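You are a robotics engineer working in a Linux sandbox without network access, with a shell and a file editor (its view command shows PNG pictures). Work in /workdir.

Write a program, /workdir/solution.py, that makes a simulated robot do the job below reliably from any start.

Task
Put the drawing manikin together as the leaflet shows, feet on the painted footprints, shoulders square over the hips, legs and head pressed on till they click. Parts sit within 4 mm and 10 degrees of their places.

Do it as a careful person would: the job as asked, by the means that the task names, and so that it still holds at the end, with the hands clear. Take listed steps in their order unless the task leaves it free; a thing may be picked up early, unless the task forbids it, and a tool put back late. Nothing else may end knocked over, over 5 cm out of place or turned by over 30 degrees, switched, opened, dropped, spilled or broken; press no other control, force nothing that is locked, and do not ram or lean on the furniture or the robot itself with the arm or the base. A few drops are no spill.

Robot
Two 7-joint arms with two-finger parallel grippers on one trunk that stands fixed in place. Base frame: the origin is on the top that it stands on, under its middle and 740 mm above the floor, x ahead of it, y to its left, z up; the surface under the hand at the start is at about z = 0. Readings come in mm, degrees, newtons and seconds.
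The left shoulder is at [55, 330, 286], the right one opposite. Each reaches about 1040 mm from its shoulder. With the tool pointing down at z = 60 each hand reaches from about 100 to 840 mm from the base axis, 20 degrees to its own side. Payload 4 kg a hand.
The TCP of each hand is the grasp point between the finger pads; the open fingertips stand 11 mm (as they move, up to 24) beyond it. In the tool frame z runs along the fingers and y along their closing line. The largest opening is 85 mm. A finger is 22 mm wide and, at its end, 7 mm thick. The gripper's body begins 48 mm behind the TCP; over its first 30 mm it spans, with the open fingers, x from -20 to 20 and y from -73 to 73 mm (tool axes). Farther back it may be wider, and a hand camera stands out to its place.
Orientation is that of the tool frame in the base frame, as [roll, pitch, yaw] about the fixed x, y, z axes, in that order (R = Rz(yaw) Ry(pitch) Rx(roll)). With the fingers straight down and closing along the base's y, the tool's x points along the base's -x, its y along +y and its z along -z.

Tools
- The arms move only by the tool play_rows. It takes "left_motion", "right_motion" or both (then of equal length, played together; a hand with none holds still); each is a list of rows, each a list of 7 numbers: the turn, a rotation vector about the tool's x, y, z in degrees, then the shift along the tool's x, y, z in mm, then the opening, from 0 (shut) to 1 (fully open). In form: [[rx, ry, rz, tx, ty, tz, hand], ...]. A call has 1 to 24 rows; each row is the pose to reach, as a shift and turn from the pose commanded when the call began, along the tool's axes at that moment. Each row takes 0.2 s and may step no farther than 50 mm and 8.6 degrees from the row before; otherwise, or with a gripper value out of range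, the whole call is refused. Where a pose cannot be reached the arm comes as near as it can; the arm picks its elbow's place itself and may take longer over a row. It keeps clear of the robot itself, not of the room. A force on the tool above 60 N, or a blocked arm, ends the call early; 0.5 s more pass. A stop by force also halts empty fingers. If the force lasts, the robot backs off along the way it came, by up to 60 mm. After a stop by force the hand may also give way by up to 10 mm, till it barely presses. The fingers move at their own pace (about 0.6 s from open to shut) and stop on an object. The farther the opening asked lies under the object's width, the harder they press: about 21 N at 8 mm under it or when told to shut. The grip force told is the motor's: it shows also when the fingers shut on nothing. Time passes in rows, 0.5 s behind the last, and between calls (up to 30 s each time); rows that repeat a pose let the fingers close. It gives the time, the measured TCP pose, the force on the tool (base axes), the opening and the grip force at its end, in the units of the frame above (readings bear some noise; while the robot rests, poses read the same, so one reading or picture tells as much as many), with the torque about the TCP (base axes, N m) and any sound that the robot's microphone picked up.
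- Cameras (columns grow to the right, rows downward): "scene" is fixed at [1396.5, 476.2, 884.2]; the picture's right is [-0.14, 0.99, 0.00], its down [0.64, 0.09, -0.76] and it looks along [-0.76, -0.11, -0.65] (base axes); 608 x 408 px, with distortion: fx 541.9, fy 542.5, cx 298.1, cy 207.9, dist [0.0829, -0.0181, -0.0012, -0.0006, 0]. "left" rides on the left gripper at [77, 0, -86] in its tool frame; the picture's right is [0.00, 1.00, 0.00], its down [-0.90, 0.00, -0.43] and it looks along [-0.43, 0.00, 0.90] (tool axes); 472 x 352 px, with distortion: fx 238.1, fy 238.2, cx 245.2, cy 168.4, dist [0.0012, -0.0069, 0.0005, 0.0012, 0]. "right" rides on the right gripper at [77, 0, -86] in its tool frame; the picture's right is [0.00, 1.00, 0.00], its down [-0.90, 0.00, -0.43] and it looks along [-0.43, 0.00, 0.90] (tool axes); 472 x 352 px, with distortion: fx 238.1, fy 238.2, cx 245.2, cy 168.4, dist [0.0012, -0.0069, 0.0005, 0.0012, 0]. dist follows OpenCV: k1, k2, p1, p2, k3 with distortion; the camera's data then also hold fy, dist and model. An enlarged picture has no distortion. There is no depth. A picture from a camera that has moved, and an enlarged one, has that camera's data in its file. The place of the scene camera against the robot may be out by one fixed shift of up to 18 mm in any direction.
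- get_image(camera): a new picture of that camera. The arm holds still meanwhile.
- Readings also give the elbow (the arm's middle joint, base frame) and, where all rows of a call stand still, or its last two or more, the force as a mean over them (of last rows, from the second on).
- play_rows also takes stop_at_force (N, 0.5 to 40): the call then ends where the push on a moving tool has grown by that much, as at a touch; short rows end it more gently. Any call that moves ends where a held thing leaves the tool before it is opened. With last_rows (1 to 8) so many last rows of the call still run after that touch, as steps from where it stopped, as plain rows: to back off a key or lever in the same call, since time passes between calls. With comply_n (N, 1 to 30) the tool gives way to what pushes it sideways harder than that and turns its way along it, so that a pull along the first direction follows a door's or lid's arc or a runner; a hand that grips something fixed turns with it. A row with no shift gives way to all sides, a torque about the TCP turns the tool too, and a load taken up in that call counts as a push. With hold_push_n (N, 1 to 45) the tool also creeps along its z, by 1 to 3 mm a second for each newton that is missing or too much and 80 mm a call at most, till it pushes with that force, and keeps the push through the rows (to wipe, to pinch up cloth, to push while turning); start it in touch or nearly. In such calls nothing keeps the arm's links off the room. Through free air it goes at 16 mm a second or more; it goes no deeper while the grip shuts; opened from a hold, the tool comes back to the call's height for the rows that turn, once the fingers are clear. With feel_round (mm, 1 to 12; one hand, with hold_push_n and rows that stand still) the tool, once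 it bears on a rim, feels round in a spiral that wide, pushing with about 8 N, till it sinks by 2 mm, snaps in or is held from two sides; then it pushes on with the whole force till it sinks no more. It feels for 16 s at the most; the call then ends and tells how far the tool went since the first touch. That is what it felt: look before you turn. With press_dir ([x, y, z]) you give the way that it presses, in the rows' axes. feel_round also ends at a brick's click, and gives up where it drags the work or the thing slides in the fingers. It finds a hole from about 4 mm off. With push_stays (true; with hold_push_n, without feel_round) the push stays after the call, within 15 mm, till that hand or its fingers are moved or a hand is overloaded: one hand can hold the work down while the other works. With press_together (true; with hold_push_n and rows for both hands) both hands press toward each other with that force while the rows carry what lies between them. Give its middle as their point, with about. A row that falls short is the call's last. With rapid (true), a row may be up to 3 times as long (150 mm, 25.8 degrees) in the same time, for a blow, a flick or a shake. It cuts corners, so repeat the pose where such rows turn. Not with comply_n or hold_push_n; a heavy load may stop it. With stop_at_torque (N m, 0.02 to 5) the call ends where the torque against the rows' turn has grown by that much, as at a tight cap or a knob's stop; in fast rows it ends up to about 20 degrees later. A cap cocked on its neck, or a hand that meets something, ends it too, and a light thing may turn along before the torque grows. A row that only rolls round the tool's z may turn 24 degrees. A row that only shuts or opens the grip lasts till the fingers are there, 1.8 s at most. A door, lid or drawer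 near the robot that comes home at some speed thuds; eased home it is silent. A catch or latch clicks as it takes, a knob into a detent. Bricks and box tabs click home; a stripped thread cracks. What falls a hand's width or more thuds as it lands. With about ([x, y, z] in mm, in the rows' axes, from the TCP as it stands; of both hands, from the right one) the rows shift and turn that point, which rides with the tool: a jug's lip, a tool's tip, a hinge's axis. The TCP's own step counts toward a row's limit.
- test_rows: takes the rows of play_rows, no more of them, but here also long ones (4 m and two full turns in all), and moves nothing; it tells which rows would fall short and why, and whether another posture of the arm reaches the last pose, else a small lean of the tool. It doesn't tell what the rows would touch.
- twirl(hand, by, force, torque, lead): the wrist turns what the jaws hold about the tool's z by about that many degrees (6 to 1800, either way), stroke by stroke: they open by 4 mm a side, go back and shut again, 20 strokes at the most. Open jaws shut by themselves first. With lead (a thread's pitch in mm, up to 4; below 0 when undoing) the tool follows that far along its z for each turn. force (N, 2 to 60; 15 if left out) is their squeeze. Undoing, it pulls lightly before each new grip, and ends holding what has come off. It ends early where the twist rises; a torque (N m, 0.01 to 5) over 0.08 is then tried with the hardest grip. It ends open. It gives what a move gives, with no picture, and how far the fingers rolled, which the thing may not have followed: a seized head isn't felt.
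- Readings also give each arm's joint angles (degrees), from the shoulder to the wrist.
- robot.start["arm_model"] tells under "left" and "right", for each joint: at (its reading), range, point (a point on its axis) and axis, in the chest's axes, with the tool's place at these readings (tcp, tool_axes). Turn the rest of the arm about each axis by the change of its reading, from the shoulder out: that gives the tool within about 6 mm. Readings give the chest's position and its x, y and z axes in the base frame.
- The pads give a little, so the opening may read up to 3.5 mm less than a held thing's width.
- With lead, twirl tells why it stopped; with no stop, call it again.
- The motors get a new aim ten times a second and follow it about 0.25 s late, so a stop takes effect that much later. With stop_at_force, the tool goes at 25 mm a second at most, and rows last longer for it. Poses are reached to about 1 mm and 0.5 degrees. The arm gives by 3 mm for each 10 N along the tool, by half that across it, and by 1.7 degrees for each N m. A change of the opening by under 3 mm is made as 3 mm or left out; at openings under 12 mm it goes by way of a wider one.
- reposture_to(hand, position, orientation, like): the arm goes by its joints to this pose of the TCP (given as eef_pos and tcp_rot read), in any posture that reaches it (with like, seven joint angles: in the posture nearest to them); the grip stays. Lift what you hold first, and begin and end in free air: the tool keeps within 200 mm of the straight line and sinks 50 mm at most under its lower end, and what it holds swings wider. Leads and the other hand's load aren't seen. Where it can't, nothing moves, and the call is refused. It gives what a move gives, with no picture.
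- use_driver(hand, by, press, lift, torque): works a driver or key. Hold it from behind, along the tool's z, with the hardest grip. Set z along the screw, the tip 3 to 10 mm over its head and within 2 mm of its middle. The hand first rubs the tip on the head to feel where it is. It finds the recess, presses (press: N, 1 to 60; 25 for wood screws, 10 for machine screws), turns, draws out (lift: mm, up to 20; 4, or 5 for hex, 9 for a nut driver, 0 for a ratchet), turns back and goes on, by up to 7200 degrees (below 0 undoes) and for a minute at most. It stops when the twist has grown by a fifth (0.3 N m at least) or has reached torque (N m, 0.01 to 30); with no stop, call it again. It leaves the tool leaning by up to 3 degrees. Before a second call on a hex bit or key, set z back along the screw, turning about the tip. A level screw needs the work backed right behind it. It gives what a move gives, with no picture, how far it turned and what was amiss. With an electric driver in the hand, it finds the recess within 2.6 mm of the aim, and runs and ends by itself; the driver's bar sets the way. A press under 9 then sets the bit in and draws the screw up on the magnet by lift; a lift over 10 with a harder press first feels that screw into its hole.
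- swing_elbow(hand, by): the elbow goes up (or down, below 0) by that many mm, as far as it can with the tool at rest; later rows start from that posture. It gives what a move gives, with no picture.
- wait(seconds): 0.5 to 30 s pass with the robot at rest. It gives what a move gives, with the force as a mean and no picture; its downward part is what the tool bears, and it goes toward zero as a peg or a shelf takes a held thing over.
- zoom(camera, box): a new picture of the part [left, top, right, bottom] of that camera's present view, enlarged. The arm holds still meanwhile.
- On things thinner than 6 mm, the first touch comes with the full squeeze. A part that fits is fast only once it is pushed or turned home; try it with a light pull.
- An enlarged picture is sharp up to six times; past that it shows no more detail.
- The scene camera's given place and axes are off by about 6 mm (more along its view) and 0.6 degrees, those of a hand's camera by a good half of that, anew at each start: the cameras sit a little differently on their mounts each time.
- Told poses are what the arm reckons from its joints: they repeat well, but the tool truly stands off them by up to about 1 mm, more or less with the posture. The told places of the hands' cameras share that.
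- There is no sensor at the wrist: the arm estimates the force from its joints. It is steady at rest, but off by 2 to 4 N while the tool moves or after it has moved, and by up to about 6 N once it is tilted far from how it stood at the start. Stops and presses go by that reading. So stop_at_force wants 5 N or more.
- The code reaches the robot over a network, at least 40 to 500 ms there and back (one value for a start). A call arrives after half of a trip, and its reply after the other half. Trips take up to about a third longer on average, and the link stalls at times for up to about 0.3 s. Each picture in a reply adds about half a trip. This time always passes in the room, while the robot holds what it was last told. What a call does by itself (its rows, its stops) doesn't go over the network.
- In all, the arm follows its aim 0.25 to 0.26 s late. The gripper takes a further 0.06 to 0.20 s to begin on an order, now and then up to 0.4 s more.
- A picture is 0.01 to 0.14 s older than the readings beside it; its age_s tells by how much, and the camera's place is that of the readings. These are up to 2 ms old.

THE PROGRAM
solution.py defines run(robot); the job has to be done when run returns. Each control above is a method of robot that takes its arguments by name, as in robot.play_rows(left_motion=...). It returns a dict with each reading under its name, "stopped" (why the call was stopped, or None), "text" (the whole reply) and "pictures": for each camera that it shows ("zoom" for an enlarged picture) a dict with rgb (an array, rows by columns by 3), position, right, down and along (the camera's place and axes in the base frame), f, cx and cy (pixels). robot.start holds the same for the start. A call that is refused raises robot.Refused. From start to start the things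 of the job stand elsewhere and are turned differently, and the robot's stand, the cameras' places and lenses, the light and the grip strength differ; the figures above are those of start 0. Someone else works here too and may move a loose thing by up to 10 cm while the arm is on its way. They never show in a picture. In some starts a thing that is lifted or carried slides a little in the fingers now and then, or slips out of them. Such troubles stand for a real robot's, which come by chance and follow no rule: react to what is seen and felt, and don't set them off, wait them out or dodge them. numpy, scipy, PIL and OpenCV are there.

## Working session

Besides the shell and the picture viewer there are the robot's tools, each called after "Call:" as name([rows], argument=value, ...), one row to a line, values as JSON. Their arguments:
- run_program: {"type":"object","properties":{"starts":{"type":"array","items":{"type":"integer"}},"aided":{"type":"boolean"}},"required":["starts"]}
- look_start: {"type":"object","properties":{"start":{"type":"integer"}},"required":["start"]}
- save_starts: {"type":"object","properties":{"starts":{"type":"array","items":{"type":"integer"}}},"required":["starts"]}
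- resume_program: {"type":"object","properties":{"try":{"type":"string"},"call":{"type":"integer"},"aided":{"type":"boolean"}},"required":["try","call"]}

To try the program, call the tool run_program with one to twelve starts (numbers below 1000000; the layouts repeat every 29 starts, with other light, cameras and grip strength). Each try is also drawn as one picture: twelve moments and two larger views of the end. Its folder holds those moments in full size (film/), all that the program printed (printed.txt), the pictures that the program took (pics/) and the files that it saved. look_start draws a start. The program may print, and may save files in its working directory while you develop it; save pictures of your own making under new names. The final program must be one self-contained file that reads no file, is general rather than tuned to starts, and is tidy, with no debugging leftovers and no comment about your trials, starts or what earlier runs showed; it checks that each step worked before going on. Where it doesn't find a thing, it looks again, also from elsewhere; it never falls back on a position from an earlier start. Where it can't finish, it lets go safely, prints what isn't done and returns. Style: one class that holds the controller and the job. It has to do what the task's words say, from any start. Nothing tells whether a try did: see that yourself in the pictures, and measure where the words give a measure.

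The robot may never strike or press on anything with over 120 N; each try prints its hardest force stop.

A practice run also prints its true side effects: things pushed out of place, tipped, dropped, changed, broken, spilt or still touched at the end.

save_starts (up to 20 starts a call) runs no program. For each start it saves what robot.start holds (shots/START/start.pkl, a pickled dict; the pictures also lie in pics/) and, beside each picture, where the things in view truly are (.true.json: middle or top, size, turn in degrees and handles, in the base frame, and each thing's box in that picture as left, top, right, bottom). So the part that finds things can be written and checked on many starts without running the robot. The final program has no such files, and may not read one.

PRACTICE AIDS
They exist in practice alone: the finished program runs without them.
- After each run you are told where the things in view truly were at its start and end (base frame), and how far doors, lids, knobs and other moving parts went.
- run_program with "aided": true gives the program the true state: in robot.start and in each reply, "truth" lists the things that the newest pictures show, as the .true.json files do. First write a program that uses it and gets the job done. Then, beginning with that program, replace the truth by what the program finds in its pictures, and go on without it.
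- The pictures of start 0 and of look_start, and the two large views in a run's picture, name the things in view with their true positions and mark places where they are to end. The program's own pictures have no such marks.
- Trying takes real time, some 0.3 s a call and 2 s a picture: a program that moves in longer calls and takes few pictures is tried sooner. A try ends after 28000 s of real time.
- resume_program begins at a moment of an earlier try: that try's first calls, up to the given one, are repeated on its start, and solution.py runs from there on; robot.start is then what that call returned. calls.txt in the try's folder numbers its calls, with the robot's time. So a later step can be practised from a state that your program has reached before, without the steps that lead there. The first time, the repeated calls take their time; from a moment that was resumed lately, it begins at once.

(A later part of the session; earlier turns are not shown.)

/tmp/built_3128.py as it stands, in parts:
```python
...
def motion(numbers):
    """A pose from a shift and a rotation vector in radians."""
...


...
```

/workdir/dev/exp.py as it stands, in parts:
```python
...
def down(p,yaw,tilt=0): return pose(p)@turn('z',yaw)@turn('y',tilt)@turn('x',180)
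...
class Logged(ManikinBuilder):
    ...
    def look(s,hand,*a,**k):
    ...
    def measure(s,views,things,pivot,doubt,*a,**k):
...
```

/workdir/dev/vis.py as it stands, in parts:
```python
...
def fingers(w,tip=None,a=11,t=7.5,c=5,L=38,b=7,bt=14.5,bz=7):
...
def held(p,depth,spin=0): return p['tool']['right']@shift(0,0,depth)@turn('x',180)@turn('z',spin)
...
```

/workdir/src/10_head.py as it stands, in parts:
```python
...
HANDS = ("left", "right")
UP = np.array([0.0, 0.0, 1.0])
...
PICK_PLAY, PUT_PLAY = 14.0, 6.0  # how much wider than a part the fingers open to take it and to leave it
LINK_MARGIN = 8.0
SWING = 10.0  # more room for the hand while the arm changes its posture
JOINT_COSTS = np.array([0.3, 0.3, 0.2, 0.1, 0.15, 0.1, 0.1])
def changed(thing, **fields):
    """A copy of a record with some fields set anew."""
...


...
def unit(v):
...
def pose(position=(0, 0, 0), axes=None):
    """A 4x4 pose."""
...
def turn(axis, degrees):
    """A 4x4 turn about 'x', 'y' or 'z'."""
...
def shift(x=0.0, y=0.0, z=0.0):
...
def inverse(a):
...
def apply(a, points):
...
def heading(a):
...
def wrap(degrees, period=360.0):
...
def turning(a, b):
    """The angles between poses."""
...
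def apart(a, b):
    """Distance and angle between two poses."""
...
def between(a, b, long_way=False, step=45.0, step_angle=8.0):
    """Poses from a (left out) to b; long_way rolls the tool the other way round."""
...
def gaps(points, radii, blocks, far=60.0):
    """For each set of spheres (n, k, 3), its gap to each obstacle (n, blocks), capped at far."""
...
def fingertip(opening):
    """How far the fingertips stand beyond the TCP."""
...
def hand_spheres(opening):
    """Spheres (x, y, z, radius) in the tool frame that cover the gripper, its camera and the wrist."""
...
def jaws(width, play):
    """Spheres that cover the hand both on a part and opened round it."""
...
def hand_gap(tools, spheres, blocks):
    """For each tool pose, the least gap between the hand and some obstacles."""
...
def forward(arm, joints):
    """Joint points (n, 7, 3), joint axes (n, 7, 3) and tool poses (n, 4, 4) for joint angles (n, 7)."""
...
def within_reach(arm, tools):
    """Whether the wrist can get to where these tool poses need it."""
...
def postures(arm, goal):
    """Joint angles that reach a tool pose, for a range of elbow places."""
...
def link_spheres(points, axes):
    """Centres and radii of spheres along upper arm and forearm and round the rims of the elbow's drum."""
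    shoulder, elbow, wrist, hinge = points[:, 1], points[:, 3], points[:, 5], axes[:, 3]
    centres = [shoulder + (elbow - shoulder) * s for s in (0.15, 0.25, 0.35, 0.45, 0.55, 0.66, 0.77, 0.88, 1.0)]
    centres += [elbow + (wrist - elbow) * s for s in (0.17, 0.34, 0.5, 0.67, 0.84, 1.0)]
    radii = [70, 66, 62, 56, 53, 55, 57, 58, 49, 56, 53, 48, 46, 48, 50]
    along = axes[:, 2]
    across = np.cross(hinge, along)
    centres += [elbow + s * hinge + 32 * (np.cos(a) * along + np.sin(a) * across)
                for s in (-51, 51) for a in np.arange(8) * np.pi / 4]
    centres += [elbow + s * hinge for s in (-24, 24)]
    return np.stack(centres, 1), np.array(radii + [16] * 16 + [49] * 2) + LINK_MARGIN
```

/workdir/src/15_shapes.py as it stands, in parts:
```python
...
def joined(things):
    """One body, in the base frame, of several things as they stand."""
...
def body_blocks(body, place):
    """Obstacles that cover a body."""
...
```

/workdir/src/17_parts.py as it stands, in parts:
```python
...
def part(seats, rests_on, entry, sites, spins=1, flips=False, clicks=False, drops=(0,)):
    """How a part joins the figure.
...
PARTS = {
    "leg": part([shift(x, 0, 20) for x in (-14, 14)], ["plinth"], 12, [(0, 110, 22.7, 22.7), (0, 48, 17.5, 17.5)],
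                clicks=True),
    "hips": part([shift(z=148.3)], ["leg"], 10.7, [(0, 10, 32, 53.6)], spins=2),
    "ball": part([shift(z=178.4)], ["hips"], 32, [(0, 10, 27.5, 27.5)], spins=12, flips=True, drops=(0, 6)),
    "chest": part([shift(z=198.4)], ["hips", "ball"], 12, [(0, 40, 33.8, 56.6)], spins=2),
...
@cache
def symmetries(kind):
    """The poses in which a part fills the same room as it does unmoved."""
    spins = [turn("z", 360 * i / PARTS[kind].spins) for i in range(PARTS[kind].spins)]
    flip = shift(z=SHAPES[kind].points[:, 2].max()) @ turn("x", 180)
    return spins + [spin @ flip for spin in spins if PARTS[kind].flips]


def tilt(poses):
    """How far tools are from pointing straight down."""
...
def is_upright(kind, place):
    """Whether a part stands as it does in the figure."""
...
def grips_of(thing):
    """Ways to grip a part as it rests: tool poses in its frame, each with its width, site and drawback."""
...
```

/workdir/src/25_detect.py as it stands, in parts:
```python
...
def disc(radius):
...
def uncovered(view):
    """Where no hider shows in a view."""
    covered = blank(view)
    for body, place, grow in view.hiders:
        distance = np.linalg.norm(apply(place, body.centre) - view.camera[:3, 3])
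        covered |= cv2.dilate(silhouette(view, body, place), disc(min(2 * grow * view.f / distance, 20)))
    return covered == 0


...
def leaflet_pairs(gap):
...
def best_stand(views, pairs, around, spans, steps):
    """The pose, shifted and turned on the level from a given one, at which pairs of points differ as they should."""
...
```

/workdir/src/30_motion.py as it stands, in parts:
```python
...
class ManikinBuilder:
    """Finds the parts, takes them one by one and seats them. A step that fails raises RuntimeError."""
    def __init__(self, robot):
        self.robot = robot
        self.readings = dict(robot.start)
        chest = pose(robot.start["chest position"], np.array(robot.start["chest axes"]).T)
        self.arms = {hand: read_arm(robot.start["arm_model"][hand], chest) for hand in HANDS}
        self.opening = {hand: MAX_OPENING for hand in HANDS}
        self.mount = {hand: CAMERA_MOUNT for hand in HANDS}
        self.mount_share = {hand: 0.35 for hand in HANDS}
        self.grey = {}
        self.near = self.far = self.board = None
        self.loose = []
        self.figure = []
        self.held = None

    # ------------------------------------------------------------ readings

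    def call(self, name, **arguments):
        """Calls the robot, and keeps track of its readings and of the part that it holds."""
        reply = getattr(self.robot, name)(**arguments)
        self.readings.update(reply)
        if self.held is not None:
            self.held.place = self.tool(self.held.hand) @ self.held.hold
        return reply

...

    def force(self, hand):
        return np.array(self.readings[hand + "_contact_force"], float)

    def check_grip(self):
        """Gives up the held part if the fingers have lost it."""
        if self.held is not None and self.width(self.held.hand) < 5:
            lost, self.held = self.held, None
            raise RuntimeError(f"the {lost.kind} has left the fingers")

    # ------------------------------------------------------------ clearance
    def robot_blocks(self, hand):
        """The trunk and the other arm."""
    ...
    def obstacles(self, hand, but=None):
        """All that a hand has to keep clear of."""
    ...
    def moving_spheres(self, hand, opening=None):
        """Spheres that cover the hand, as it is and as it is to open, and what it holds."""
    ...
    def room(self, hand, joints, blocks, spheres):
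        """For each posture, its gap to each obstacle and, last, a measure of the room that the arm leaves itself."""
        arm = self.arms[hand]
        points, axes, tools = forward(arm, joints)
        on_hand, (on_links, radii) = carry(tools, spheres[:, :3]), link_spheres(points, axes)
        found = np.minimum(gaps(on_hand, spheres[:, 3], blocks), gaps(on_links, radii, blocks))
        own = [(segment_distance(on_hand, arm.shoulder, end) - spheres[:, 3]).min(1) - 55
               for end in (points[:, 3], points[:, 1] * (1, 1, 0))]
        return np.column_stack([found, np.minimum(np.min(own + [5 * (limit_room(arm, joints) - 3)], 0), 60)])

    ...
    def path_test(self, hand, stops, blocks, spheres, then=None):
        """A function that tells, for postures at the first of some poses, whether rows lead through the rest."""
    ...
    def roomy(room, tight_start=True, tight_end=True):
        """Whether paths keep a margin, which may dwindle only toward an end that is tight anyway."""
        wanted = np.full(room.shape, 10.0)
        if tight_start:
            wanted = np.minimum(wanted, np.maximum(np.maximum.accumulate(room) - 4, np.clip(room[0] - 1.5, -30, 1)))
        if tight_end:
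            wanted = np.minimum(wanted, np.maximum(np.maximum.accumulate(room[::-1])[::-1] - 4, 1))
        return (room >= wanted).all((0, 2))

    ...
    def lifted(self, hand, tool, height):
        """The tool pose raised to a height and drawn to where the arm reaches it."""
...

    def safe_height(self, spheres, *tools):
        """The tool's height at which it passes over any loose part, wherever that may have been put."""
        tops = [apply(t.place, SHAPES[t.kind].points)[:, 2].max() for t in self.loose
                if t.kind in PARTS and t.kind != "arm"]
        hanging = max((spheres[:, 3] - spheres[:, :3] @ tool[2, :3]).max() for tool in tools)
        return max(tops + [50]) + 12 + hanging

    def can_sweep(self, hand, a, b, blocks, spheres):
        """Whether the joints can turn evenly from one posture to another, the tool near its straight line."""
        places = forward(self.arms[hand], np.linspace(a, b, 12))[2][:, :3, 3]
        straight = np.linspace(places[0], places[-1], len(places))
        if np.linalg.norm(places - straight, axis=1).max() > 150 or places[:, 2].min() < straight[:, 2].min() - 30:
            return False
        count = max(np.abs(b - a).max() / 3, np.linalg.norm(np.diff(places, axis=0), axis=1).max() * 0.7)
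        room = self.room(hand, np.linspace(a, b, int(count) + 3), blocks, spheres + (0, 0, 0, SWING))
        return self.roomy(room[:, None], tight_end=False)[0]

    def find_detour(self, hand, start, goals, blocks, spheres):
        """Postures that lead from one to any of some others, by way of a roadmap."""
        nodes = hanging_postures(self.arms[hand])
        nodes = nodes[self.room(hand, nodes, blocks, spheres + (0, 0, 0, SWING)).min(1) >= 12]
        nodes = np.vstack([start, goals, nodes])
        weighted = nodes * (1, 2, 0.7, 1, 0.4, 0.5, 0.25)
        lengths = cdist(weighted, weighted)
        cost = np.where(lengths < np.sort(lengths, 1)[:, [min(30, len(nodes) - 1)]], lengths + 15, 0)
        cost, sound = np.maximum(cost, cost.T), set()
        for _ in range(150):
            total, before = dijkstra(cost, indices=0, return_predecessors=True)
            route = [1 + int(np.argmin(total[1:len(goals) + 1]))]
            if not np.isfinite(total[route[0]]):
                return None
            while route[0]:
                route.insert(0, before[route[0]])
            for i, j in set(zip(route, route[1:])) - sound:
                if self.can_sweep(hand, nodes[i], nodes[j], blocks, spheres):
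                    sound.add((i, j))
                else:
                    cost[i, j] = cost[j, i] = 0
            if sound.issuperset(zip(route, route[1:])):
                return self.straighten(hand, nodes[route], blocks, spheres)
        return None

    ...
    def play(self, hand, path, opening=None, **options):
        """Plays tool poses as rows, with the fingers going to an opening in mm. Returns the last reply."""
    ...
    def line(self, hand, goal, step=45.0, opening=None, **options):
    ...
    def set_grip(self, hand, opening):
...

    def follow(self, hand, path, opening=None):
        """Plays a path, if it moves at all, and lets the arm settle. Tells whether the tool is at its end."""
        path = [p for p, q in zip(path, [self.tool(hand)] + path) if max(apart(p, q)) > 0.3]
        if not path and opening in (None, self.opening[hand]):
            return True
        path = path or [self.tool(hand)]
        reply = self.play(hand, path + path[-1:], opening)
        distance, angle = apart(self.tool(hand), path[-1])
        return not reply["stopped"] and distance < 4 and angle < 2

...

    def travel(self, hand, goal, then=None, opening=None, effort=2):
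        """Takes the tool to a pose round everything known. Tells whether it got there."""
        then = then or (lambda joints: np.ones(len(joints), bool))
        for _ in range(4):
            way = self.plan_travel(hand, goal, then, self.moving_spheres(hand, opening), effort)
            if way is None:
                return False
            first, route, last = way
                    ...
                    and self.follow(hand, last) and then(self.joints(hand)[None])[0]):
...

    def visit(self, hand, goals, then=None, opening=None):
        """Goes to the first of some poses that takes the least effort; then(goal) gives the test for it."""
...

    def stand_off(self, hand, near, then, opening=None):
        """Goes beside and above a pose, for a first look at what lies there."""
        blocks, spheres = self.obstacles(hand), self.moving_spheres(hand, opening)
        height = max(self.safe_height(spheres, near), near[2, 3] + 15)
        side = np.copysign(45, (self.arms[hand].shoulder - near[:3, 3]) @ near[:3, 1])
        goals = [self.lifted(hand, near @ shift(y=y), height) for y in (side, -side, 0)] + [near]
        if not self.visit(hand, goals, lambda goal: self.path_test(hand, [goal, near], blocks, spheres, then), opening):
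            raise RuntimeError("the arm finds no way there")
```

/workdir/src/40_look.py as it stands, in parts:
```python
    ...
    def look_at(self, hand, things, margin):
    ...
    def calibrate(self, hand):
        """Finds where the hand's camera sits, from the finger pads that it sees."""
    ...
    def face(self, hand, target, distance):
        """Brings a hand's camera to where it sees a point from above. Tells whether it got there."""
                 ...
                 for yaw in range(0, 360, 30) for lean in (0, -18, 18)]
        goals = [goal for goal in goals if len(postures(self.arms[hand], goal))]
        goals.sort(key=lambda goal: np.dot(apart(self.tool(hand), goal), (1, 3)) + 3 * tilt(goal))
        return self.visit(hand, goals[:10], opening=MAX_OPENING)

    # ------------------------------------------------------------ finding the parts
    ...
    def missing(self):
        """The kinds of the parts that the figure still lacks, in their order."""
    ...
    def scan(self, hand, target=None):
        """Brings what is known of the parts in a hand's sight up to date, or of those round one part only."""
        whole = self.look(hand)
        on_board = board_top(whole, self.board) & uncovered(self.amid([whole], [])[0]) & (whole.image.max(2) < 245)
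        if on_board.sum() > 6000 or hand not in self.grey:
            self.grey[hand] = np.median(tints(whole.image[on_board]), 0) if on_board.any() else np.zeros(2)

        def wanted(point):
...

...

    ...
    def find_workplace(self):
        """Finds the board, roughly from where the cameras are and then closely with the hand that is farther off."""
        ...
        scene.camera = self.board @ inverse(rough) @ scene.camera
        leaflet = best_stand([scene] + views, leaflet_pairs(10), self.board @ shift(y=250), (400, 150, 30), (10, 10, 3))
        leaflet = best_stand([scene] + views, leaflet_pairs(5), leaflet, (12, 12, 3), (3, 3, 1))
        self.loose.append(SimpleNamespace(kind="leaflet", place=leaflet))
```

View /workdir/start0/pics/000_scene.png

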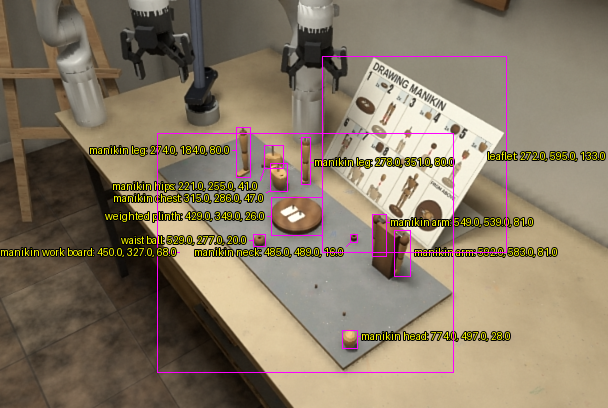

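```bash
cd /workdir; cp -r src src_ctx4; python3 - <<'E'
import re
p='src/30_motion.py';s=open(p).read()
s=s.replace('''        self.held = None

    # ------------------------------------------------------------ readings
''','''        self.held = None
        self.last_seen = []
        self.clicks = 0
        self.link_margin = LINK_MARGIN
        self.shunned = {hand: [] for hand in HANDS}

    # ------------------------------------------------------------ readings
''')
s=s.replace('''        self.readings.update(reply)
        if self.held is not None:
''','''        self.readings.update(reply)
        self.clicks += any("heard" in line and "snap" in line for line in reply.get("text", "").splitlines())
        if self.held is not None:
''')
s=s.replace('''    def force(self, hand):
        return np.array(self.readings[hand + "_contact_force"], float)

''','')
s=s.replace('''            lost, self.held = self.held, None
''','''            lost, self.held = self.held, None
            self.last_seen = [lost.place[:3, 3]]
''')
s=s.replace('''gaps(on_links, radii, blocks))''','''gaps(on_links, radii + self.link_margin, blocks))''')
s=s.replace('''        return np.column_stack([found, np.minimum(np.min(own + [5''','''        own += [2 * np.abs(joints - posture).max(1) - 12 for posture in self.shunned[hand]]
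        return np.column_stack([found, np.minimum(np.min(own + [5''')
s=s.replace('''        wanted = np.full(room.shape, 10.0)''','''        wanted = np.full(room.shape, 8.0)''')
s=s.replace('''SWING)).min(1) >= 12]''','''SWING)).min(1) >= 9]''')
a=s.index('    def safe_height');b=s.index('    def can_sweep')
s=s[:a]+'''    def safe_height(self, spheres, *tools):
        """The tool's height at which it passes over any loose part, wherever that may have been put."""
        kinds = self.missing()[self.held is not None:] if self.figure else ORDER
        top = max([SHAPES[kind].points[:, 2].max() for kind in kinds] + [40])
        return top + 22 + max((spheres[:, 3] - spheres[:, :3] @ tool[2, :3]).max() for tool in tools)

'''+s[b:]
a=s.index('    def follow');b=s.index('    def travel')
s=s[:a]+'''    def shun(self, hand, joints, blocked):
        """Keeps later plans away from a posture; if the arm was blocked there, they also give it more room."""
        self.shunned[hand].append(joints)
        self.link_margin = min(self.link_margin + 5 * blocked, 2.5 * LINK_MARGIN)

    def follow(self, hand, path, opening=None):
        """Plays a path, if it moves at all, and lets the arm settle. Tells whether the tool is at its end."""
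        start = self.tool(hand)
        path = [p for p, q in zip(path, [start] + path) if max(apart(p, q)) > 0.3]
        if not path and opening in (None, self.opening[hand]):
            return True
        path = path or [start]
        if self.play(hand, path + path[-1:], opening)["stopped"]:
            self.shun(hand, self.joints(hand), True)
            reached = np.argmin([sum(apart(self.tool(hand), p)) for p in path])
            self.line(hand, ([start] * 2 + path)[reached])
            return False
        distance, angle = apart(self.tool(hand), path[-1])
        return distance < 4 and angle < 2

    def turn_joints(self, hand, joints):
        """Sends the arm to a posture. Tells whether it was stopped on the way."""
        goal = forward(self.arms[hand], joints[None])[2][0]
        orientation = Rotation.from_matrix(goal[:3, :3]).as_euler("xyz", degrees=True)
        try:
            reply = self.call("reposture_to", hand=hand, position=goal[:3, 3].tolist(),
                              orientation=orientation.tolist(), like=joints.tolist())
        except self.robot.Refused:
            return False
        self.check_grip()
        return bool(reply["stopped"])

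    def reposture(self, hand, joints):
        """Changes the arm's posture, and goes back if something is in the way. Tells whether it got there."""
        start = self.joints(hand)
        if self.turn_joints(hand, joints):
            self.shun(hand, self.joints(hand), True)
            self.turn_joints(hand, start)
            return False
        miss = np.abs(self.joints(hand) - joints).max()
        if miss > 5 and np.abs(self.joints(hand) - start).max() < 5:
            self.shun(hand, joints, False)
        return miss <= 5

'''+s[b:]
a=s.index('    def stand_off')
s=s[:a]+'''    def stand_off(self, hand, near, then, opening=None):
        """Goes beside and above a pose, for a first look at what lies there."""
        blocks, spheres = self.obstacles(hand), self.moving_spheres(hand, opening)
        height = max(self.safe_height(spheres, near), near[2, 3] + 15)
        side = np.copysign(45, (self.arms[hand].shoulder - near[:3, 3]) @ near[:3, 1])
        bases = [near @ shift(z=(height - near[2, 3]) / near[2, 2])] if 10 < tilt(near) < 63 else []
        goals = [self.lifted(hand, base @ shift(y=y), height) for base in bases + [near] for y in (side, -side, 0)]
        if not self.visit(hand, goals + [near], lambda goal: self.path_test(hand, [goal, near], blocks, spheres, then),
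                          opening):
            raise RuntimeError("the arm finds no way there")
'''
open(p,'w').write(s)
p='src/10_head.py';s=open(p).read()
s=s.replace("np.array(radii + [16] * 16 + [49] * 2) + LINK_MARGIN","np.array(radii + [16] * 16 + [49] * 2)")
s=s.replace("LINK_MARGIN = 8.0\n","LINK_MARGIN = 8.0  # more room for the arm's links, whose places are known less well than the hand's\n")
open(p,'w').write(s)
E
cat > src/50_job.py <<'E'

    # ------------------------------------------------------------ where a part may go

    def support(self, kind):
        """The parts of the figure that show where the seats of a kind are."""
        return [t for t in self.figure if t.kind in PARTS[kind].rests_on]

    def seat_pose(self, kind, seat):
        carrier = self.support(kind)[0]
        return carrier.place @ inverse(carrier.seat) @ seat

    def free_seats(self, kind):
        return [seat for seat in PARTS[kind].seats if not any(t.seat is seat for t in self.figure)]

    def seat_goals(self, kind):
        """The poses in which the next part of a kind may be left on the figure."""
        goals = []
        for seat in self.free_seats(kind):
            place = self.seat_pose(kind, seat)
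            aside = 12 * unit((place @ inverse(seat))[:2, :2] @ seat[:2, 3])
            goals += [SimpleNamespace(place=place @ shift(z=drop) @ same, seat=seat, entry=PARTS[kind].entry - drop,
                                      aside=aside, drawback=8 * drop)
                      for drop in PARTS[kind].drops for same in symmetries(kind)]
        return goals

    def resting_goals(self, thing):
        """Poses in which a part may be set down on the board, upright if it can stand, to be taken anew."""
        body, hand = SHAPES[thing.kind], self.near
        grid = apply(self.board, [(x, y, 10) for x in range(-300, 301, 20) for y in range(-100, 101, 20)])
        blocks = [b for t in self.loose + self.figure if t is not thing for b in body_blocks(SHAPES[t.kind], t.place)]
        room = gaps(grid[:, None] + 10 * UP, np.zeros(1), blocks + self.robot_blocks(hand), 110).min(1)
        merit = room - 0.15 * np.abs(np.linalg.norm((grid - self.arms[hand].shoulder)[:, :2], axis=1) - 460)
        axes = pose(axes=thing.rest[:3, :3])
        rests = [(axes, 150)] + [(np.eye(4), 0)] * (thing.kind != "arm")
        goals = []
        for _ in range(4):
            i = merit.argmax()
            for rest, drawback in rests:
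                points, centre = apply(rest, body.points), apply(rest, body.centre)
                if np.linalg.norm((points - centre)[:, :2], axis=1).max() + 8 < room[i]:
                    goals += [SimpleNamespace(
                        place=pose(grid[i]) @ turn("z", yaw) @ shift(*-centre[:2], -points[:, 2].min()) @ rest, seat=None,
                        entry=2, aside=(0, 0), drawback=drawback + (110 - merit[i]) / 2) for yaw in range(0, 360, 30)]
            merit[np.linalg.norm(grid - grid[i], axis=1) < 110] = -1e3
        return goals

    # ------------------------------------------------------------ choosing a grip

    @staticmethod
    def pick_stops(grip):
        """The tool's poses before, at and after taking a part."""
        return [grip @ shift(z=-70), grip, shift(z=35) @ grip]

    @staticmethod
    def put_stops(goal, hold):
        """The tool's poses before, just above, at and after setting a part down."""
        tool = goal.place @ inverse(hold)
        above = shift(z=goal.entry + 4) @ tool
        return [shift(*goal.aside, 22) @ above, above, tool, tool @ shift(z=-55)]

    def usable_grips(self, thing, blocks):
        """The grips of a part for which the hand has room."""
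        grips, own = grips_of(thing), body_blocks(SHAPES[thing.kind], thing.place)
        picks = np.array([thing.place @ grip.tool for grip in grips]).reshape(-1, 4, 4)
        usable, widths = within_reach(self.arms[self.near], picks), np.array([grip.width for grip in grips])
        for width in set(widths[usable]):
            some = usable & (widths == width)
            usable[some] = ((hand_gap(picks[some], jaws(width, PICK_PLAY), blocks) > 1.2)
                            & (hand_gap(picks[some], hand_spheres(width + PICK_PLAY), own) > 1))
        return [grip for grip, good in zip(grips, usable) if good]

    def pairings(self, thing, goals, blocks):
        """Grips and goals at which the hand has room, with their costs, cheapest first."""
        grips = self.usable_grips(thing, blocks)
        if not grips or not goals:
            return
        tools, widths = np.array([grip.tool for grip in grips]), np.array([grip.width for grip in grips])
        picks, puts = thing.place @ tools, np.array([goal.place for goal in goals])[None] @ tools[:, None]
        costs = np.array([grip.drawback for grip in grips]) + tilt(picks) + turning(self.tool(self.near), picks) / 10
        costs = costs[:, None] + 1.3 * tilt(puts) + turning(picks[:, None], puts) / 10 + [goal.drawback for goal in goals]
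        order = np.argsort(costs, None)
        order = order[((tilt(puts) < 93) & within_reach(self.arms[self.near], puts)).ravel()[order]]
        for first in range(0, min(len(order), 60000), 1500):
            i, j = np.unravel_index(order[first:first + 1500], costs.shape)
            free = np.zeros(len(i), bool)
            for width in set(widths[i]):
                some = widths[i] == width
                free[some] = hand_gap(puts[i[some], j[some]], jaws(width, PUT_PLAY), blocks) > 0.8
            yield from ((costs[a, b], grips[a], goals[b]) for a, b in zip(i[free], j[free]))

    def entries(self, stops, blocks, spheres):
        """The postures at the first of some poses from which rows lead through the rest."""
        hand = self.near
        joints = postures(self.arms[hand], stops[0]) if hand_gap(np.array(stops), spheres, blocks).min() > 0.3 else []
        return joints[self.path_test(hand, stops, blocks, spheres)(joints)] if len(joints) else []

    def choose_grip(self, thing, goals):
        """The grip that serves best to take a part to one of some goals, or None."""
        blocks, now, known = self.obstacles(self.near, but=thing), self.joints(self.near)[None] * JOINT_COSTS, {}

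        def weighted_entries(stops, spheres):
            key = np.round(stops[1], 1).tobytes()
            if key not in known:
                known[key] = np.reshape(self.entries(stops, blocks, spheres), (-1, 7)) * JOINT_COSTS
            return known[key]

        best, tried = None, 0
        for cost, grip, goal in self.pairings(thing, goals, blocks):
            if len(known) > 900 or (best is not None and (cost >= best.cost or tried > 60)):
                break
            first = weighted_entries(self.pick_stops(thing.place @ grip.tool), jaws(grip.width, PICK_PLAY))
            then = len(first) and weighted_entries(self.put_stops(goal, inverse(grip.tool)), jaws(grip.width, PUT_PLAY))
            if len(first) and len(then):
                cost += (cdist(first, now, "chebyshev") + cdist(first, then, "chebyshev")).min()
                cost += 40 / min(len(first), len(then))
                tried += 1
                if best is None or cost < best.cost:
                    best = changed(grip, cost=cost)
        return best

    def choose_goal(self, goals):
        """The goal to which the held part can best be taken, or None."""
        hand, best, least = self.near, None, np.inf
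        blocks, spheres = self.obstacles(hand), jaws(self.width(hand), PUT_PLAY)
        for goal in goals:
            stops = self.put_stops(goal, self.held.hold)
            cost = 1.3 * tilt(stops[0]) + goal.drawback
            joints = self.entries(stops, blocks, spheres) if cost < least and tilt(stops[0]) < 105 else []
            if len(joints):
                cost += np.abs((joints - self.joints(hand)) * JOINT_COSTS).max(1).min() + 40 / len(joints)
                if cost < least:
                    best, least = goal, cost
        return best

    def choose_part(self, things):
        """One of some like parts with a grip for it: for its seat if there is one, else for setting it down anew.

        A part that lies goes first, while the figure leaves more room for a slanted hand."""
        for thing in things:
            thing.rest = thing.place
        things = sorted(things, key=lambda thing: is_upright(thing.kind, thing.place))
        for goals_of in (lambda thing: self.seat_goals(thing.kind), self.resting_goals):
            for thing in things:
                grip = self.choose_grip(thing, goals_of(thing))
                if grip is not None:
                    return thing, grip
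        raise RuntimeError(f"the hand has no room to take the {things[0].kind}")

    # ------------------------------------------------------------ taking a part

    def confirm(self, views, thing):
        """Sets a resting thing's place right from views of it."""
        pivot = pose(apply(thing.place, SHAPES[thing.kind].centre))
        upright = abs(thing.place[2, 2]) > 0.99 and thing.kind != "arm"
        doubt = (2.3, 2.3, 0.8, 0.2, 0.2, 5) if upright else (2.3, 2.3, 1.2, 3, 3, 4)
        moved, share = self.measure(views, [thing], pivot, doubt, 5)
        if share < 0.45:
            raise RuntimeError(f"the {thing.kind} is not where it was")
        thing.place = moved @ thing.place

    def way_in(self, thing, grip):
        """The stops for taking a part, and the test that a posture at the first one has to pass."""
        stops = self.pick_stops(thing.place @ grip.tool)
        return stops, self.path_test(self.near, stops, self.obstacles(self.near, but=thing), jaws(grip.width, PICK_PLAY))

    def close_on(self, thing, grip, views):
        """Brings the fingers round a part, after one more look at it, and shuts them."""
        hand, opening = self.near, grip.width + PICK_PLAY
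        stops, passable = self.way_in(thing, grip)
        if not self.travel(hand, stops[0], passable, opening):
            raise RuntimeError(f"the hand can't get at the {thing.kind}")
        self.confirm(views + [self.look_at(hand, [thing], 10)], thing)
        stops = self.pick_stops(thing.place @ grip.tool)
        path = between(self.tool(hand), stops[1] @ shift(z=-55), step=5)
        self.play(hand, path + between(path[-1], stops[1], step=5), stop_at_force=9)
        if apart(self.tool(hand), stops[1])[0] > 3:
            self.line(hand, stops[0], step=20)
            raise RuntimeError(f"the hand met something on its way to the {thing.kind}")
        self.set_grip(hand, 0)
        if not -5 < self.width(hand) - grip.width < 2.5:
            self.set_grip(hand, opening)
            self.line(hand, stops[0], step=20)
            raise RuntimeError(f"the fingers missed the {thing.kind}")

    def take(self, things):
        """Takes one of some like parts and lifts it."""
        hand = self.near
        thing, grip = self.choose_part(things)
        stops, passable = self.way_in(thing, grip)
        self.stand_off(hand, stops[0], passable, grip.width + PICK_PLAY)
        self.scan(hand, thing)
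        if not any(t is thing for t in self.loose):
            self.last_seen = [thing.place[:3, 3]]
            raise RuntimeError(f"the {thing.kind} is not where it was")
        view = self.look_at(hand, [thing], 10)
        thing, grip = self.choose_part([thing])
        self.close_on(thing, grip, [view])
        hold = inverse(self.tool(hand)) @ thing.place
        thing.hand, thing.site, thing.hold = hand, grip.site, shift(y=-(hold @ grip.site)[1, 3]) @ hold
        self.loose, self.held = [t for t in self.loose if t is not thing], thing
        self.line(hand, shift(z=35) @ self.tool(hand), step=8)

    def measure_hold(self, view):
        """Sets right how the held part sits in the fingers."""
        thing, tool = self.held, self.tool(self.near)
        pivot = pose((thing.place @ thing.site)[:3, 3], tool[:3, :3])
        for doubt, enough in (((3, 0.4, 1, 1, 4, 3), 0.6), ((5, 0.4, 4, 2, 12, 8), 0.45)):
            moved, share = self.measure([view], [thing], pivot, doubt, 3)
            if share >= enough:
                thing.place = moved @ thing.place
                thing.hold = inverse(tool) @ thing.place
                return
        raise RuntimeError(f"can't tell how the {thing.kind} sits in the fingers")

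    # ------------------------------------------------------------ putting a part down

    def seat_points(self, kind, seat):
        """The points of the figure that show best where a seat is."""
        points = joined(self.support(kind)).points
        return points[points[:, 2] > self.seat_pose(kind, seat)[2, 3] - 40]

    def move_figure(self, first, moved):
        """Notes a motion of a part of the figure, and of all that has been put on since."""
        for thing in self.figure[[t is first for t in self.figure].index(True):]:
            thing.place = moved @ thing.place

    def measure_seat(self, views, kind, seat):
        """Sets the figure's place right from views of the parts that carry a seat. Tells by what motion."""
        support = self.support(kind)
        moved, share = self.measure(views, support, self.seat_pose(kind, seat), (3, 3, 0.7, 0.3, 0.3, 3))
        if share < 0.45:
            raise RuntimeError(f"the seat of the {kind} is not where it was")
        self.move_figure(support[0], moved)
        return moved

    def way_down(self, goal):
        """The stops for setting the held part down, and the test that a posture at the first one has to pass."""
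        hand, stops = self.near, self.put_stops(goal, self.held.hold)
        return stops, self.path_test(hand, stops, self.obstacles(hand), jaws(self.width(hand), PUT_PLAY))

    def bring_over(self, goal):
        """Carries the held part to just over a goal, measuring both from two sides."""
        hand, thing, views = self.near, self.held, []
        stops, passable = self.way_down(goal)
        self.stand_off(hand, stops[0], passable)
        for there in (False, True):
            stops, passable = self.way_down(goal)
            if there and not self.travel(hand, stops[0], passable):
                raise RuntimeError(f"the {thing.kind} can't be brought to its place")
            self.measure_hold(self.look_at(hand, [thing], 10))
            if goal.seat is not None:
                views.append(self.look(hand, self.seat_points(thing.kind, goal.seat), 10))
                goal.place = self.measure_seat(views, thing.kind, goal.seat) @ goal.place

    def press(self, force, rows, **options):
        """Presses straight down."""
        tool = self.tool(self.near)
        self.play(self.near, [tool] * rows, hold_push_n=force, press_dir=(-tool[2, :3]).tolist(), **options)

    def insert(self, goal):
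        """Lowers the held part onto its seat, feeling for the way in if it has to, and presses it on if it clicks."""
        hand, thing, clicks = self.near, self.held, self.clicks
        stops = self.put_stops(goal, thing.hold)

        def short():
            return thing.place[2, 3] - goal.place[2, 3]

        self.play(hand, between(self.tool(hand), stops[1], step=5) + [stops[1]], stop_at_force=8)
        self.line(hand, shift(z=-1) @ stops[2], step=2, stop_at_force=7)
        if short() > goal.entry - 2.5:
            self.press(10, 2, feel_round=4)
        if short() > goal.entry - 2.5:
            self.line(hand, stops[0], step=10)
            raise RuntimeError(f"the {thing.kind} doesn't go onto its seat")
        for force in (22, 26, 32):
            if PARTS[thing.kind].clicks and self.clicks == clicks and short() > -4:
                self.press(force, 5)
        thing.clicked = self.clicks > clicks

    def let_go(self):
        """Opens the fingers a little and draws them back."""
        hand, self.held = self.near, None
        self.set_grip(hand, self.width(hand) + PUT_PLAY + 1)
        self.line(hand, self.tool(hand) @ shift(z=-55), step=15)

    def seat(self, goal):
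        """Puts the held part on the figure."""
        thing = self.held
        self.bring_over(goal)
        self.insert(goal)
        thing.seat, thing.place = goal.seat, self.seat_pose(thing.kind, goal.seat)
        self.figure.append(thing)
        self.let_go()
        self.unchecked = thing

    def set_down(self):
        """Sets the held part down on a free spot of the board."""
        hand, thing = self.near, self.held
        goal = self.choose_goal(self.resting_goals(thing))
        if goal is not None:
            stops, passable = self.way_down(goal)
            if self.travel(hand, stops[0], passable):
                self.line(hand, shift(z=-3) @ stops[2], step=3, stop_at_force=6)
                thing.place = goal.place
                self.loose.append(thing)
                self.let_go()
                return
        raise RuntimeError(f"there is no place to set the {thing.kind} down")
E
```

```text
(no output)
```

```bash
cd /workdir; cat > src/60_main.py <<'E'

    # ------------------------------------------------------------ checking the figure

    def inspect(self, thing):
        """Measures how a part sits on the figure. Tells how far it is above its seat, or None if it isn't seen."""
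        points = np.vstack([self.seat_points(thing.kind, thing.seat), joined([thing]).points])
        view = self.look(self.near, points, 10)
        try:
            self.measure_seat([view], thing.kind, thing.seat)
        except RuntimeError:
            return None
        seat = self.seat_pose(thing.kind, thing.seat)
        thing.place = seat
        moved, share = self.measure([view], [thing], seat, (0.4, 0.4, 4, 2, 2, 5))
        if share < 0.5:
            return None
        off = inverse(seat) @ moved @ seat
        if PARTS[thing.kind].spins <= 2:
            thing.place = seat @ turn("z", heading(off))
        return off[2, 3]

    def inspect_all_round(self, thing):
        """As inspect, but from other sides too if need be."""
        rise, seat = self.inspect(thing), self.seat_pose(thing.kind, thing.seat)
        for x, y in CIRCLE[::11] * 50:
            if rise is None and self.face(self.near, apply(seat, (x, y, 0)), 240):
                rise = self.inspect(thing)
        return rise

    def twist(self, thing):
        """By how much a part of the figure is turned against the one that carries it."""
        return wrap(heading(inverse(self.seat_pose(thing.kind, thing.seat)) @ thing.place), 180)

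    def press_home(self, thing):
        """Presses on the top of a part with the shut fingers."""
        hand = self.near
        top = apply(thing.place, (0, 0, SHAPES[thing.kind].points[:, 2].max())) + fingertip(0) * UP
        blocks, spheres = self.obstacles(hand, but=thing), hand_spheres(0)
        goals = [pose(top + 22 * UP) @ turn("z", yaw) @ turn("x", 180) @ shift(y=3) for yaw in range(0, 360, 30)]
        if not self.visit_nearest(hand, goals, lambda goal: self.path_test(hand, [goal, goal @ shift(z=25)], blocks, spheres), 0):
            raise RuntimeError(f"the hand can't get at the top of the {thing.kind}")
        above, clicks = self.tool(hand), self.clicks
        self.line(hand, above @ shift(z=25), step=3, stop_at_force=7)
        self.press(32, 8)
        self.line(hand, above @ shift(z=-15), step=15)
        thing.clicked, thing.pressed = self.clicks > clicks, True

    def adjust(self, thing, rise):
        """Grips a part of the figure, and turns and pushes it to where it belongs."""
        hand, seat = self.near, self.seat_pose(thing.kind, thing.seat)
        thing.place = shift(z=max(rise, 0)) @ thing.place
        grip = self.choose_grip(thing, [SimpleNamespace(place=seat, entry=rise, aside=(0, 0), drawback=0)])
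        if grip is None:
            raise RuntimeError(f"the hand has no room to set the {thing.kind} right")
        self.close_on(thing, grip, [])
        moved = pose(thing.place[:3, 3]) @ turn("z", -self.twist(thing)) @ pose(-thing.place[:3, 3])
        self.play(hand, between(self.tool(hand), moved @ self.tool(hand), step_angle=3))
        self.move_figure(thing, moved)
        if rise > 2:
            self.press(12, 4)
        thing.place = seat
        self.let_go()

    def check(self, thing):
        """Makes sure that the part put on last sits right, and the chest with it."""
        for _ in range(4):
            rise = self.inspect_all_round(thing)
            if rise is None:
                self.figure, self.unchecked = self.figure[:-1], None
                raise RuntimeError(f"the {thing.kind} is not on its seat")
            askew = [t for t in self.figure[1:] if (t is thing or t.kind == "chest") and abs(self.twist(t)) > 5.5]
            if askew:
                self.adjust(askew[0], 0)
            elif PARTS[thing.kind].clicks and not thing.clicked and (rise > 3 or not thing.pressed):
                self.press_home(thing)
            elif rise > 3 and not thing.clicked:
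                self.adjust(thing, rise)
            else:
                self.unchecked = None
                return
        raise RuntimeError(f"the {thing.kind} doesn't sit right")

    def has_dropped_on(self, kind):
        """Whether a part that was lost sits on its seat; if so, it counts as put on."""
        for seat in self.free_seats(kind):
            thing = SimpleNamespace(kind=kind, seat=seat, place=self.seat_pose(kind, seat), clicked=False, pressed=False)
            self.figure.append(thing)
            if self.inspect(thing) is not None:
                self.unchecked = thing
                return True
            self.figure.pop()
        return False

    # ------------------------------------------------------------ the job

    def loose_parts(self, kind):
        return [t for t in self.loose if t.kind == kind]

    def has_found(self, kinds):
        return all(len(self.loose_parts(kind)) >= self.missing().count(kind) for kind in kinds)

    def search(self, kinds):
        """Looks from one place after another till all parts of some kinds are found."""
        end = np.sign(apply(inverse(self.board), self.arms[self.near].shoulder)[0])
        spots = [spot * (1, 1, 0) for spot in self.last_seen] + list(apply(self.board, STATIONS * (end, 1, 1)))
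        self.last_seen = []
        for spot in spots:
            if not self.has_found(kinds) and self.face(self.near, spot, 400):
                self.scan(self.near)

    def survey(self):
        """Finds the board and the parts, and moves the farther arm out of the way."""
        self.find_workplace()
        self.scan(self.far)
        shoulder = self.arms[self.far].shoulder
        rests = [shift(400, shoulder[1] + y, 330) @ turn("z", yaw) @ turn("x", 180)
                 for y in (0, -50, 50) for yaw in (90, 180, 270)]
        self.visit_nearest(self.far, rests)
        self.face(self.near, apply(self.board, STATIONS[0]), 400)
        self.calibrate(self.near)
        self.scan(self.near)
        self.search(PARTS)

    def fetch(self, kind):
        """Finds and takes the next part of a kind, unless it turns out to be on its seat."""
        if not self.has_found([kind]):
            seat = self.seat_pose(kind, self.free_seats(kind)[0])
            if self.face(self.near, seat[:3, 3], 240) and self.has_dropped_on(kind):
                return
            self.search([kind])
        if not self.loose_parts(kind):
            raise RuntimeError(f"no {kind} is to be found")
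        self.take(self.loose_parts(kind))
        self.held.attempts = 0

    def step(self):
        """Does what comes next."""
        if self.unchecked is not None:
            self.check(self.unchecked)
        elif self.held is None:
            self.fetch(self.missing()[0])
        else:
            self.held.attempts += 1
            goal = self.choose_goal(self.seat_goals(self.held.kind)) if self.held.attempts <= 3 else None
            if goal is None:
                self.set_down()
            else:
                self.seat(goal)

    def assemble(self):
        """Takes step after step, and tries again what fails, for as long as the figure keeps growing."""
        most, idle = 0, 0
        while self.missing() or self.unchecked is not None:
            idle = 0 if len(self.figure) > most else idle + 1
            most = max(most, len(self.figure))
            if idle > 20:
                raise RuntimeError("too many attempts have failed")
            try:
                self.step()
            except RuntimeError as trouble:
                print(f"Trying again: {trouble}.")

    def withdraw(self):
        """Lets go of what is still held and takes the hand away from the figure."""
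        hand = self.near
        if self.held is not None:
            try:
                self.set_down()
            except RuntimeError:
                self.line(hand, shift(z=-self.tool(hand)[2, 3]) @ self.tool(hand), step=5, stop_at_force=6)
                self.let_go()
        self.visit_nearest(hand, [self.figure[0].place @ shift(x, y, 330) @ turn("z", yaw) @ turn("x", 180)
                                  for x, y in CIRCLE[::4] * 170 for yaw in range(0, 360, 45)])

    def build(self):
        try:
            self.survey()
            self.assemble()
            print("The manikin is put together.")
        except RuntimeError as trouble:
            undone = [f"the {t.kind} set right" for t in [self.unchecked] if t] + [f"{kind} put on" for kind in self.missing()]
            print(f"Giving up: {trouble}. Not done: {', '.join(undone)}.")
        if self.figure:
            self.withdraw()


def run(robot):
    ManikinBuilder(robot).build()
E
python3 - <<'E'
p='src/30_motion.py';s=open(p).read()
s=s.replace("        self.held = None\n        self.last_seen","        self.held = self.unchecked = None\n        self.overviews = []\n        self.last_seen")
s=s.replace('''    def stand_off(''','''    def visit_nearest(self, hand, goals, then=None, opening=None):
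        """As visit, with the poses that are nearest and least slanted first."""
        goals = [goal for goal in goals if len(postures(self.arms[hand], goal))]
        goals.sort(key=lambda goal: np.dot(apart(self.tool(hand), goal), (1, 3)) + 3 * tilt(goal))
        return self.visit(hand, goals[:10], then, opening)

    def stand_off(''')
open(p,'w').write(s)
p='src/50_job.py';s=open(p).read()
s=s.replace("        thing.clicked = self.clicks > clicks\n","        thing.clicked, thing.pressed = self.clicks > clicks, False\n")
s=s.replace('''        self.figure.append(thing)
        self.let_go()
        self.unchecked = thing
''','''        self.figure.append(thing)
        self.unchecked = thing
        self.let_go()
''')
open(p,'w').write(s)
p='src/17_parts.py';s=open(p).read()
s=s.replace('''

@cache
def symmetries''','''STATIONS = np.array([(0, -20, 10), (230, -20, 10), (-230, -20, 10), (120, -150, 10), (-120, -150, 10), (120, 90, 10),
                     (-120, 90, 10), (400, -120, 10), (-400, -120, 10), (380, 120, 10), (-380, 120, 10)], float)


@cache
def symmetries''',1)
open(p,'w').write(s)
p='src/40_look.py';s=open(p).read()
s=s.replace('''        goals = [goal for goal in goals if len(postures(self.arms[hand], goal))]
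        goals.sort(key=lambda goal: np.dot(apart(self.tool(hand), goal), (1, 3)) + 3 * tilt(goal))
        return self.visit(hand, goals[:10], opening=MAX_OPENING)
''','''        return self.visit_nearest(hand, goals, opening=MAX_OPENING)
''')
s=s.replace('''        leaflet = best_stand([scene] + views, leaflet_pairs(10), self.board @ shift(y=250), (400, 150, 30), (10, 10, 3))
        leaflet = best_stand([scene] + views, leaflet_pairs(5), leaflet, (12, 12, 3), (3, 3, 1))
        self.loose.append(SimpleNamespace(kind="leaflet", place=leaflet))
''','''        self.overviews = [scene] + views[:2]

    def find_leaflet(self):
        """Finds the leaflet behind the board in all the wide views taken so far."""
        place = best_stand(self.overviews, leaflet_pairs(10), self.board @ shift(y=230), (300, 70, 21), (10, 10, 3))
        place = best_stand(self.overviews, leaflet_pairs(5), place, (12, 12, 3), (3, 3, 1))
        self.loose = [t for t in self.loose if t.kind != "leaflet"] + [SimpleNamespace(kind="leaflet", place=place)]
''')
s=s.replace('''        whole = self.look(hand)
        on_board =''','''        whole = self.look(hand)
        if target is None and len(self.overviews) < 7:
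            self.overviews.append(whole)
            self.find_leaflet()
        on_board =''')
open(p,'w').write(s)
p='src/25_detect.py';s=open(p).read()
s=s.replace("disc(min(2 * grow * view.f / distance, 20))","disc(min((2 * grow / distance + 0.004) * view.f, 20))")
open(p,'w').write(s)
E
cat > dev/build.py <<'E'
import glob,sys
open(sys.argv[1] if len(sys.argv)>1 else '/workdir/solution.py','w').write(''.join(open(f).read() for f in sorted(glob.glob('/workdir/src/*.py'))))
E
```

```text
(no output)
```

```bash
cd /workdir; python3 - <<'E'
import json
for k in (2,10,8,12):
    T={}
    for c in['scene','left','right']:
        for t in json.load(open(f'/workdir/shots/{k}/pics/000_{c}.true.json'))['things']: T[(t['name'],tuple(t['centre']))]=t
    for t in T.values():
        if any(n in t['name'] for n in ({2:['leg'],10:['leg','chest'],8:['neck','ball'],12:['hips']}[k])): print(k,{a:b for a,b in t.items() if a not in('box',)})
E
```

```text
2 {'name': 'manikin leg', 'centre': [313.0, 231.0, 80.0], 'size': [23.0, 42.0, 139.0], 'yaw': -32.0, 'tilt': 0, 'foot_top_z': [10.0, 149.0]}
2 {'name': 'manikin leg', 'centre': [11.0, 135.0, 20.0], 'size': [23.0, 42.0, 139.0], 'yaw': 113.0, 'tilt': 89, 'foot_top_z': [-2.0, 43.0]}
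10 {'name': 'manikin chest', 'centre': [507.0, -114.0, 17.0], 'size': [57.0, 34.0, 73.0], 'yaw': -16.0, 'tilt': 85, 'foot_top_z': [-4.0, 38.0]}
10 {'name': 'manikin leg', 'centre': [807.0, -639.0, 10.0], 'size': [23.0, 42.0, 139.0], 'yaw': 133.0, 'tilt': 88, 'foot_top_z': [-3.0, 24.0]}
10 {'name': 'manikin leg', 'centre': [758.0, -671.0, 10.0], 'size': [23.0, 42.0, 139.0], 'yaw': -50.0, 'tilt': 88, 'foot_top_z': [-3.0, 24.0]}
8 {'name': 'waist ball', 'centre': [641.0, -287.0, 13.0], 'size': [28.0, 28.0, 20.0], 'yaw': -89.0, 'tilt': 23, 'foot_top_z': [-4.0, 30.0]}
8 {'name': 'manikin neck', 'centre': [492.0, -103.0, 7.0], 'size': [15.0, 15.0, 12.0], 'yaw': -56.0, 'tilt': 90, 'foot_top_z': [-1.0, 16.0]}
12 {'name': 'manikin hips', 'centre': [730.0, -605.0, 38.0], 'size': [54.0, 32.0, 62.0], 'yaw': 98.0, 'tilt': 24, 'foot_top_z': [-3.0, 79.0]}
```

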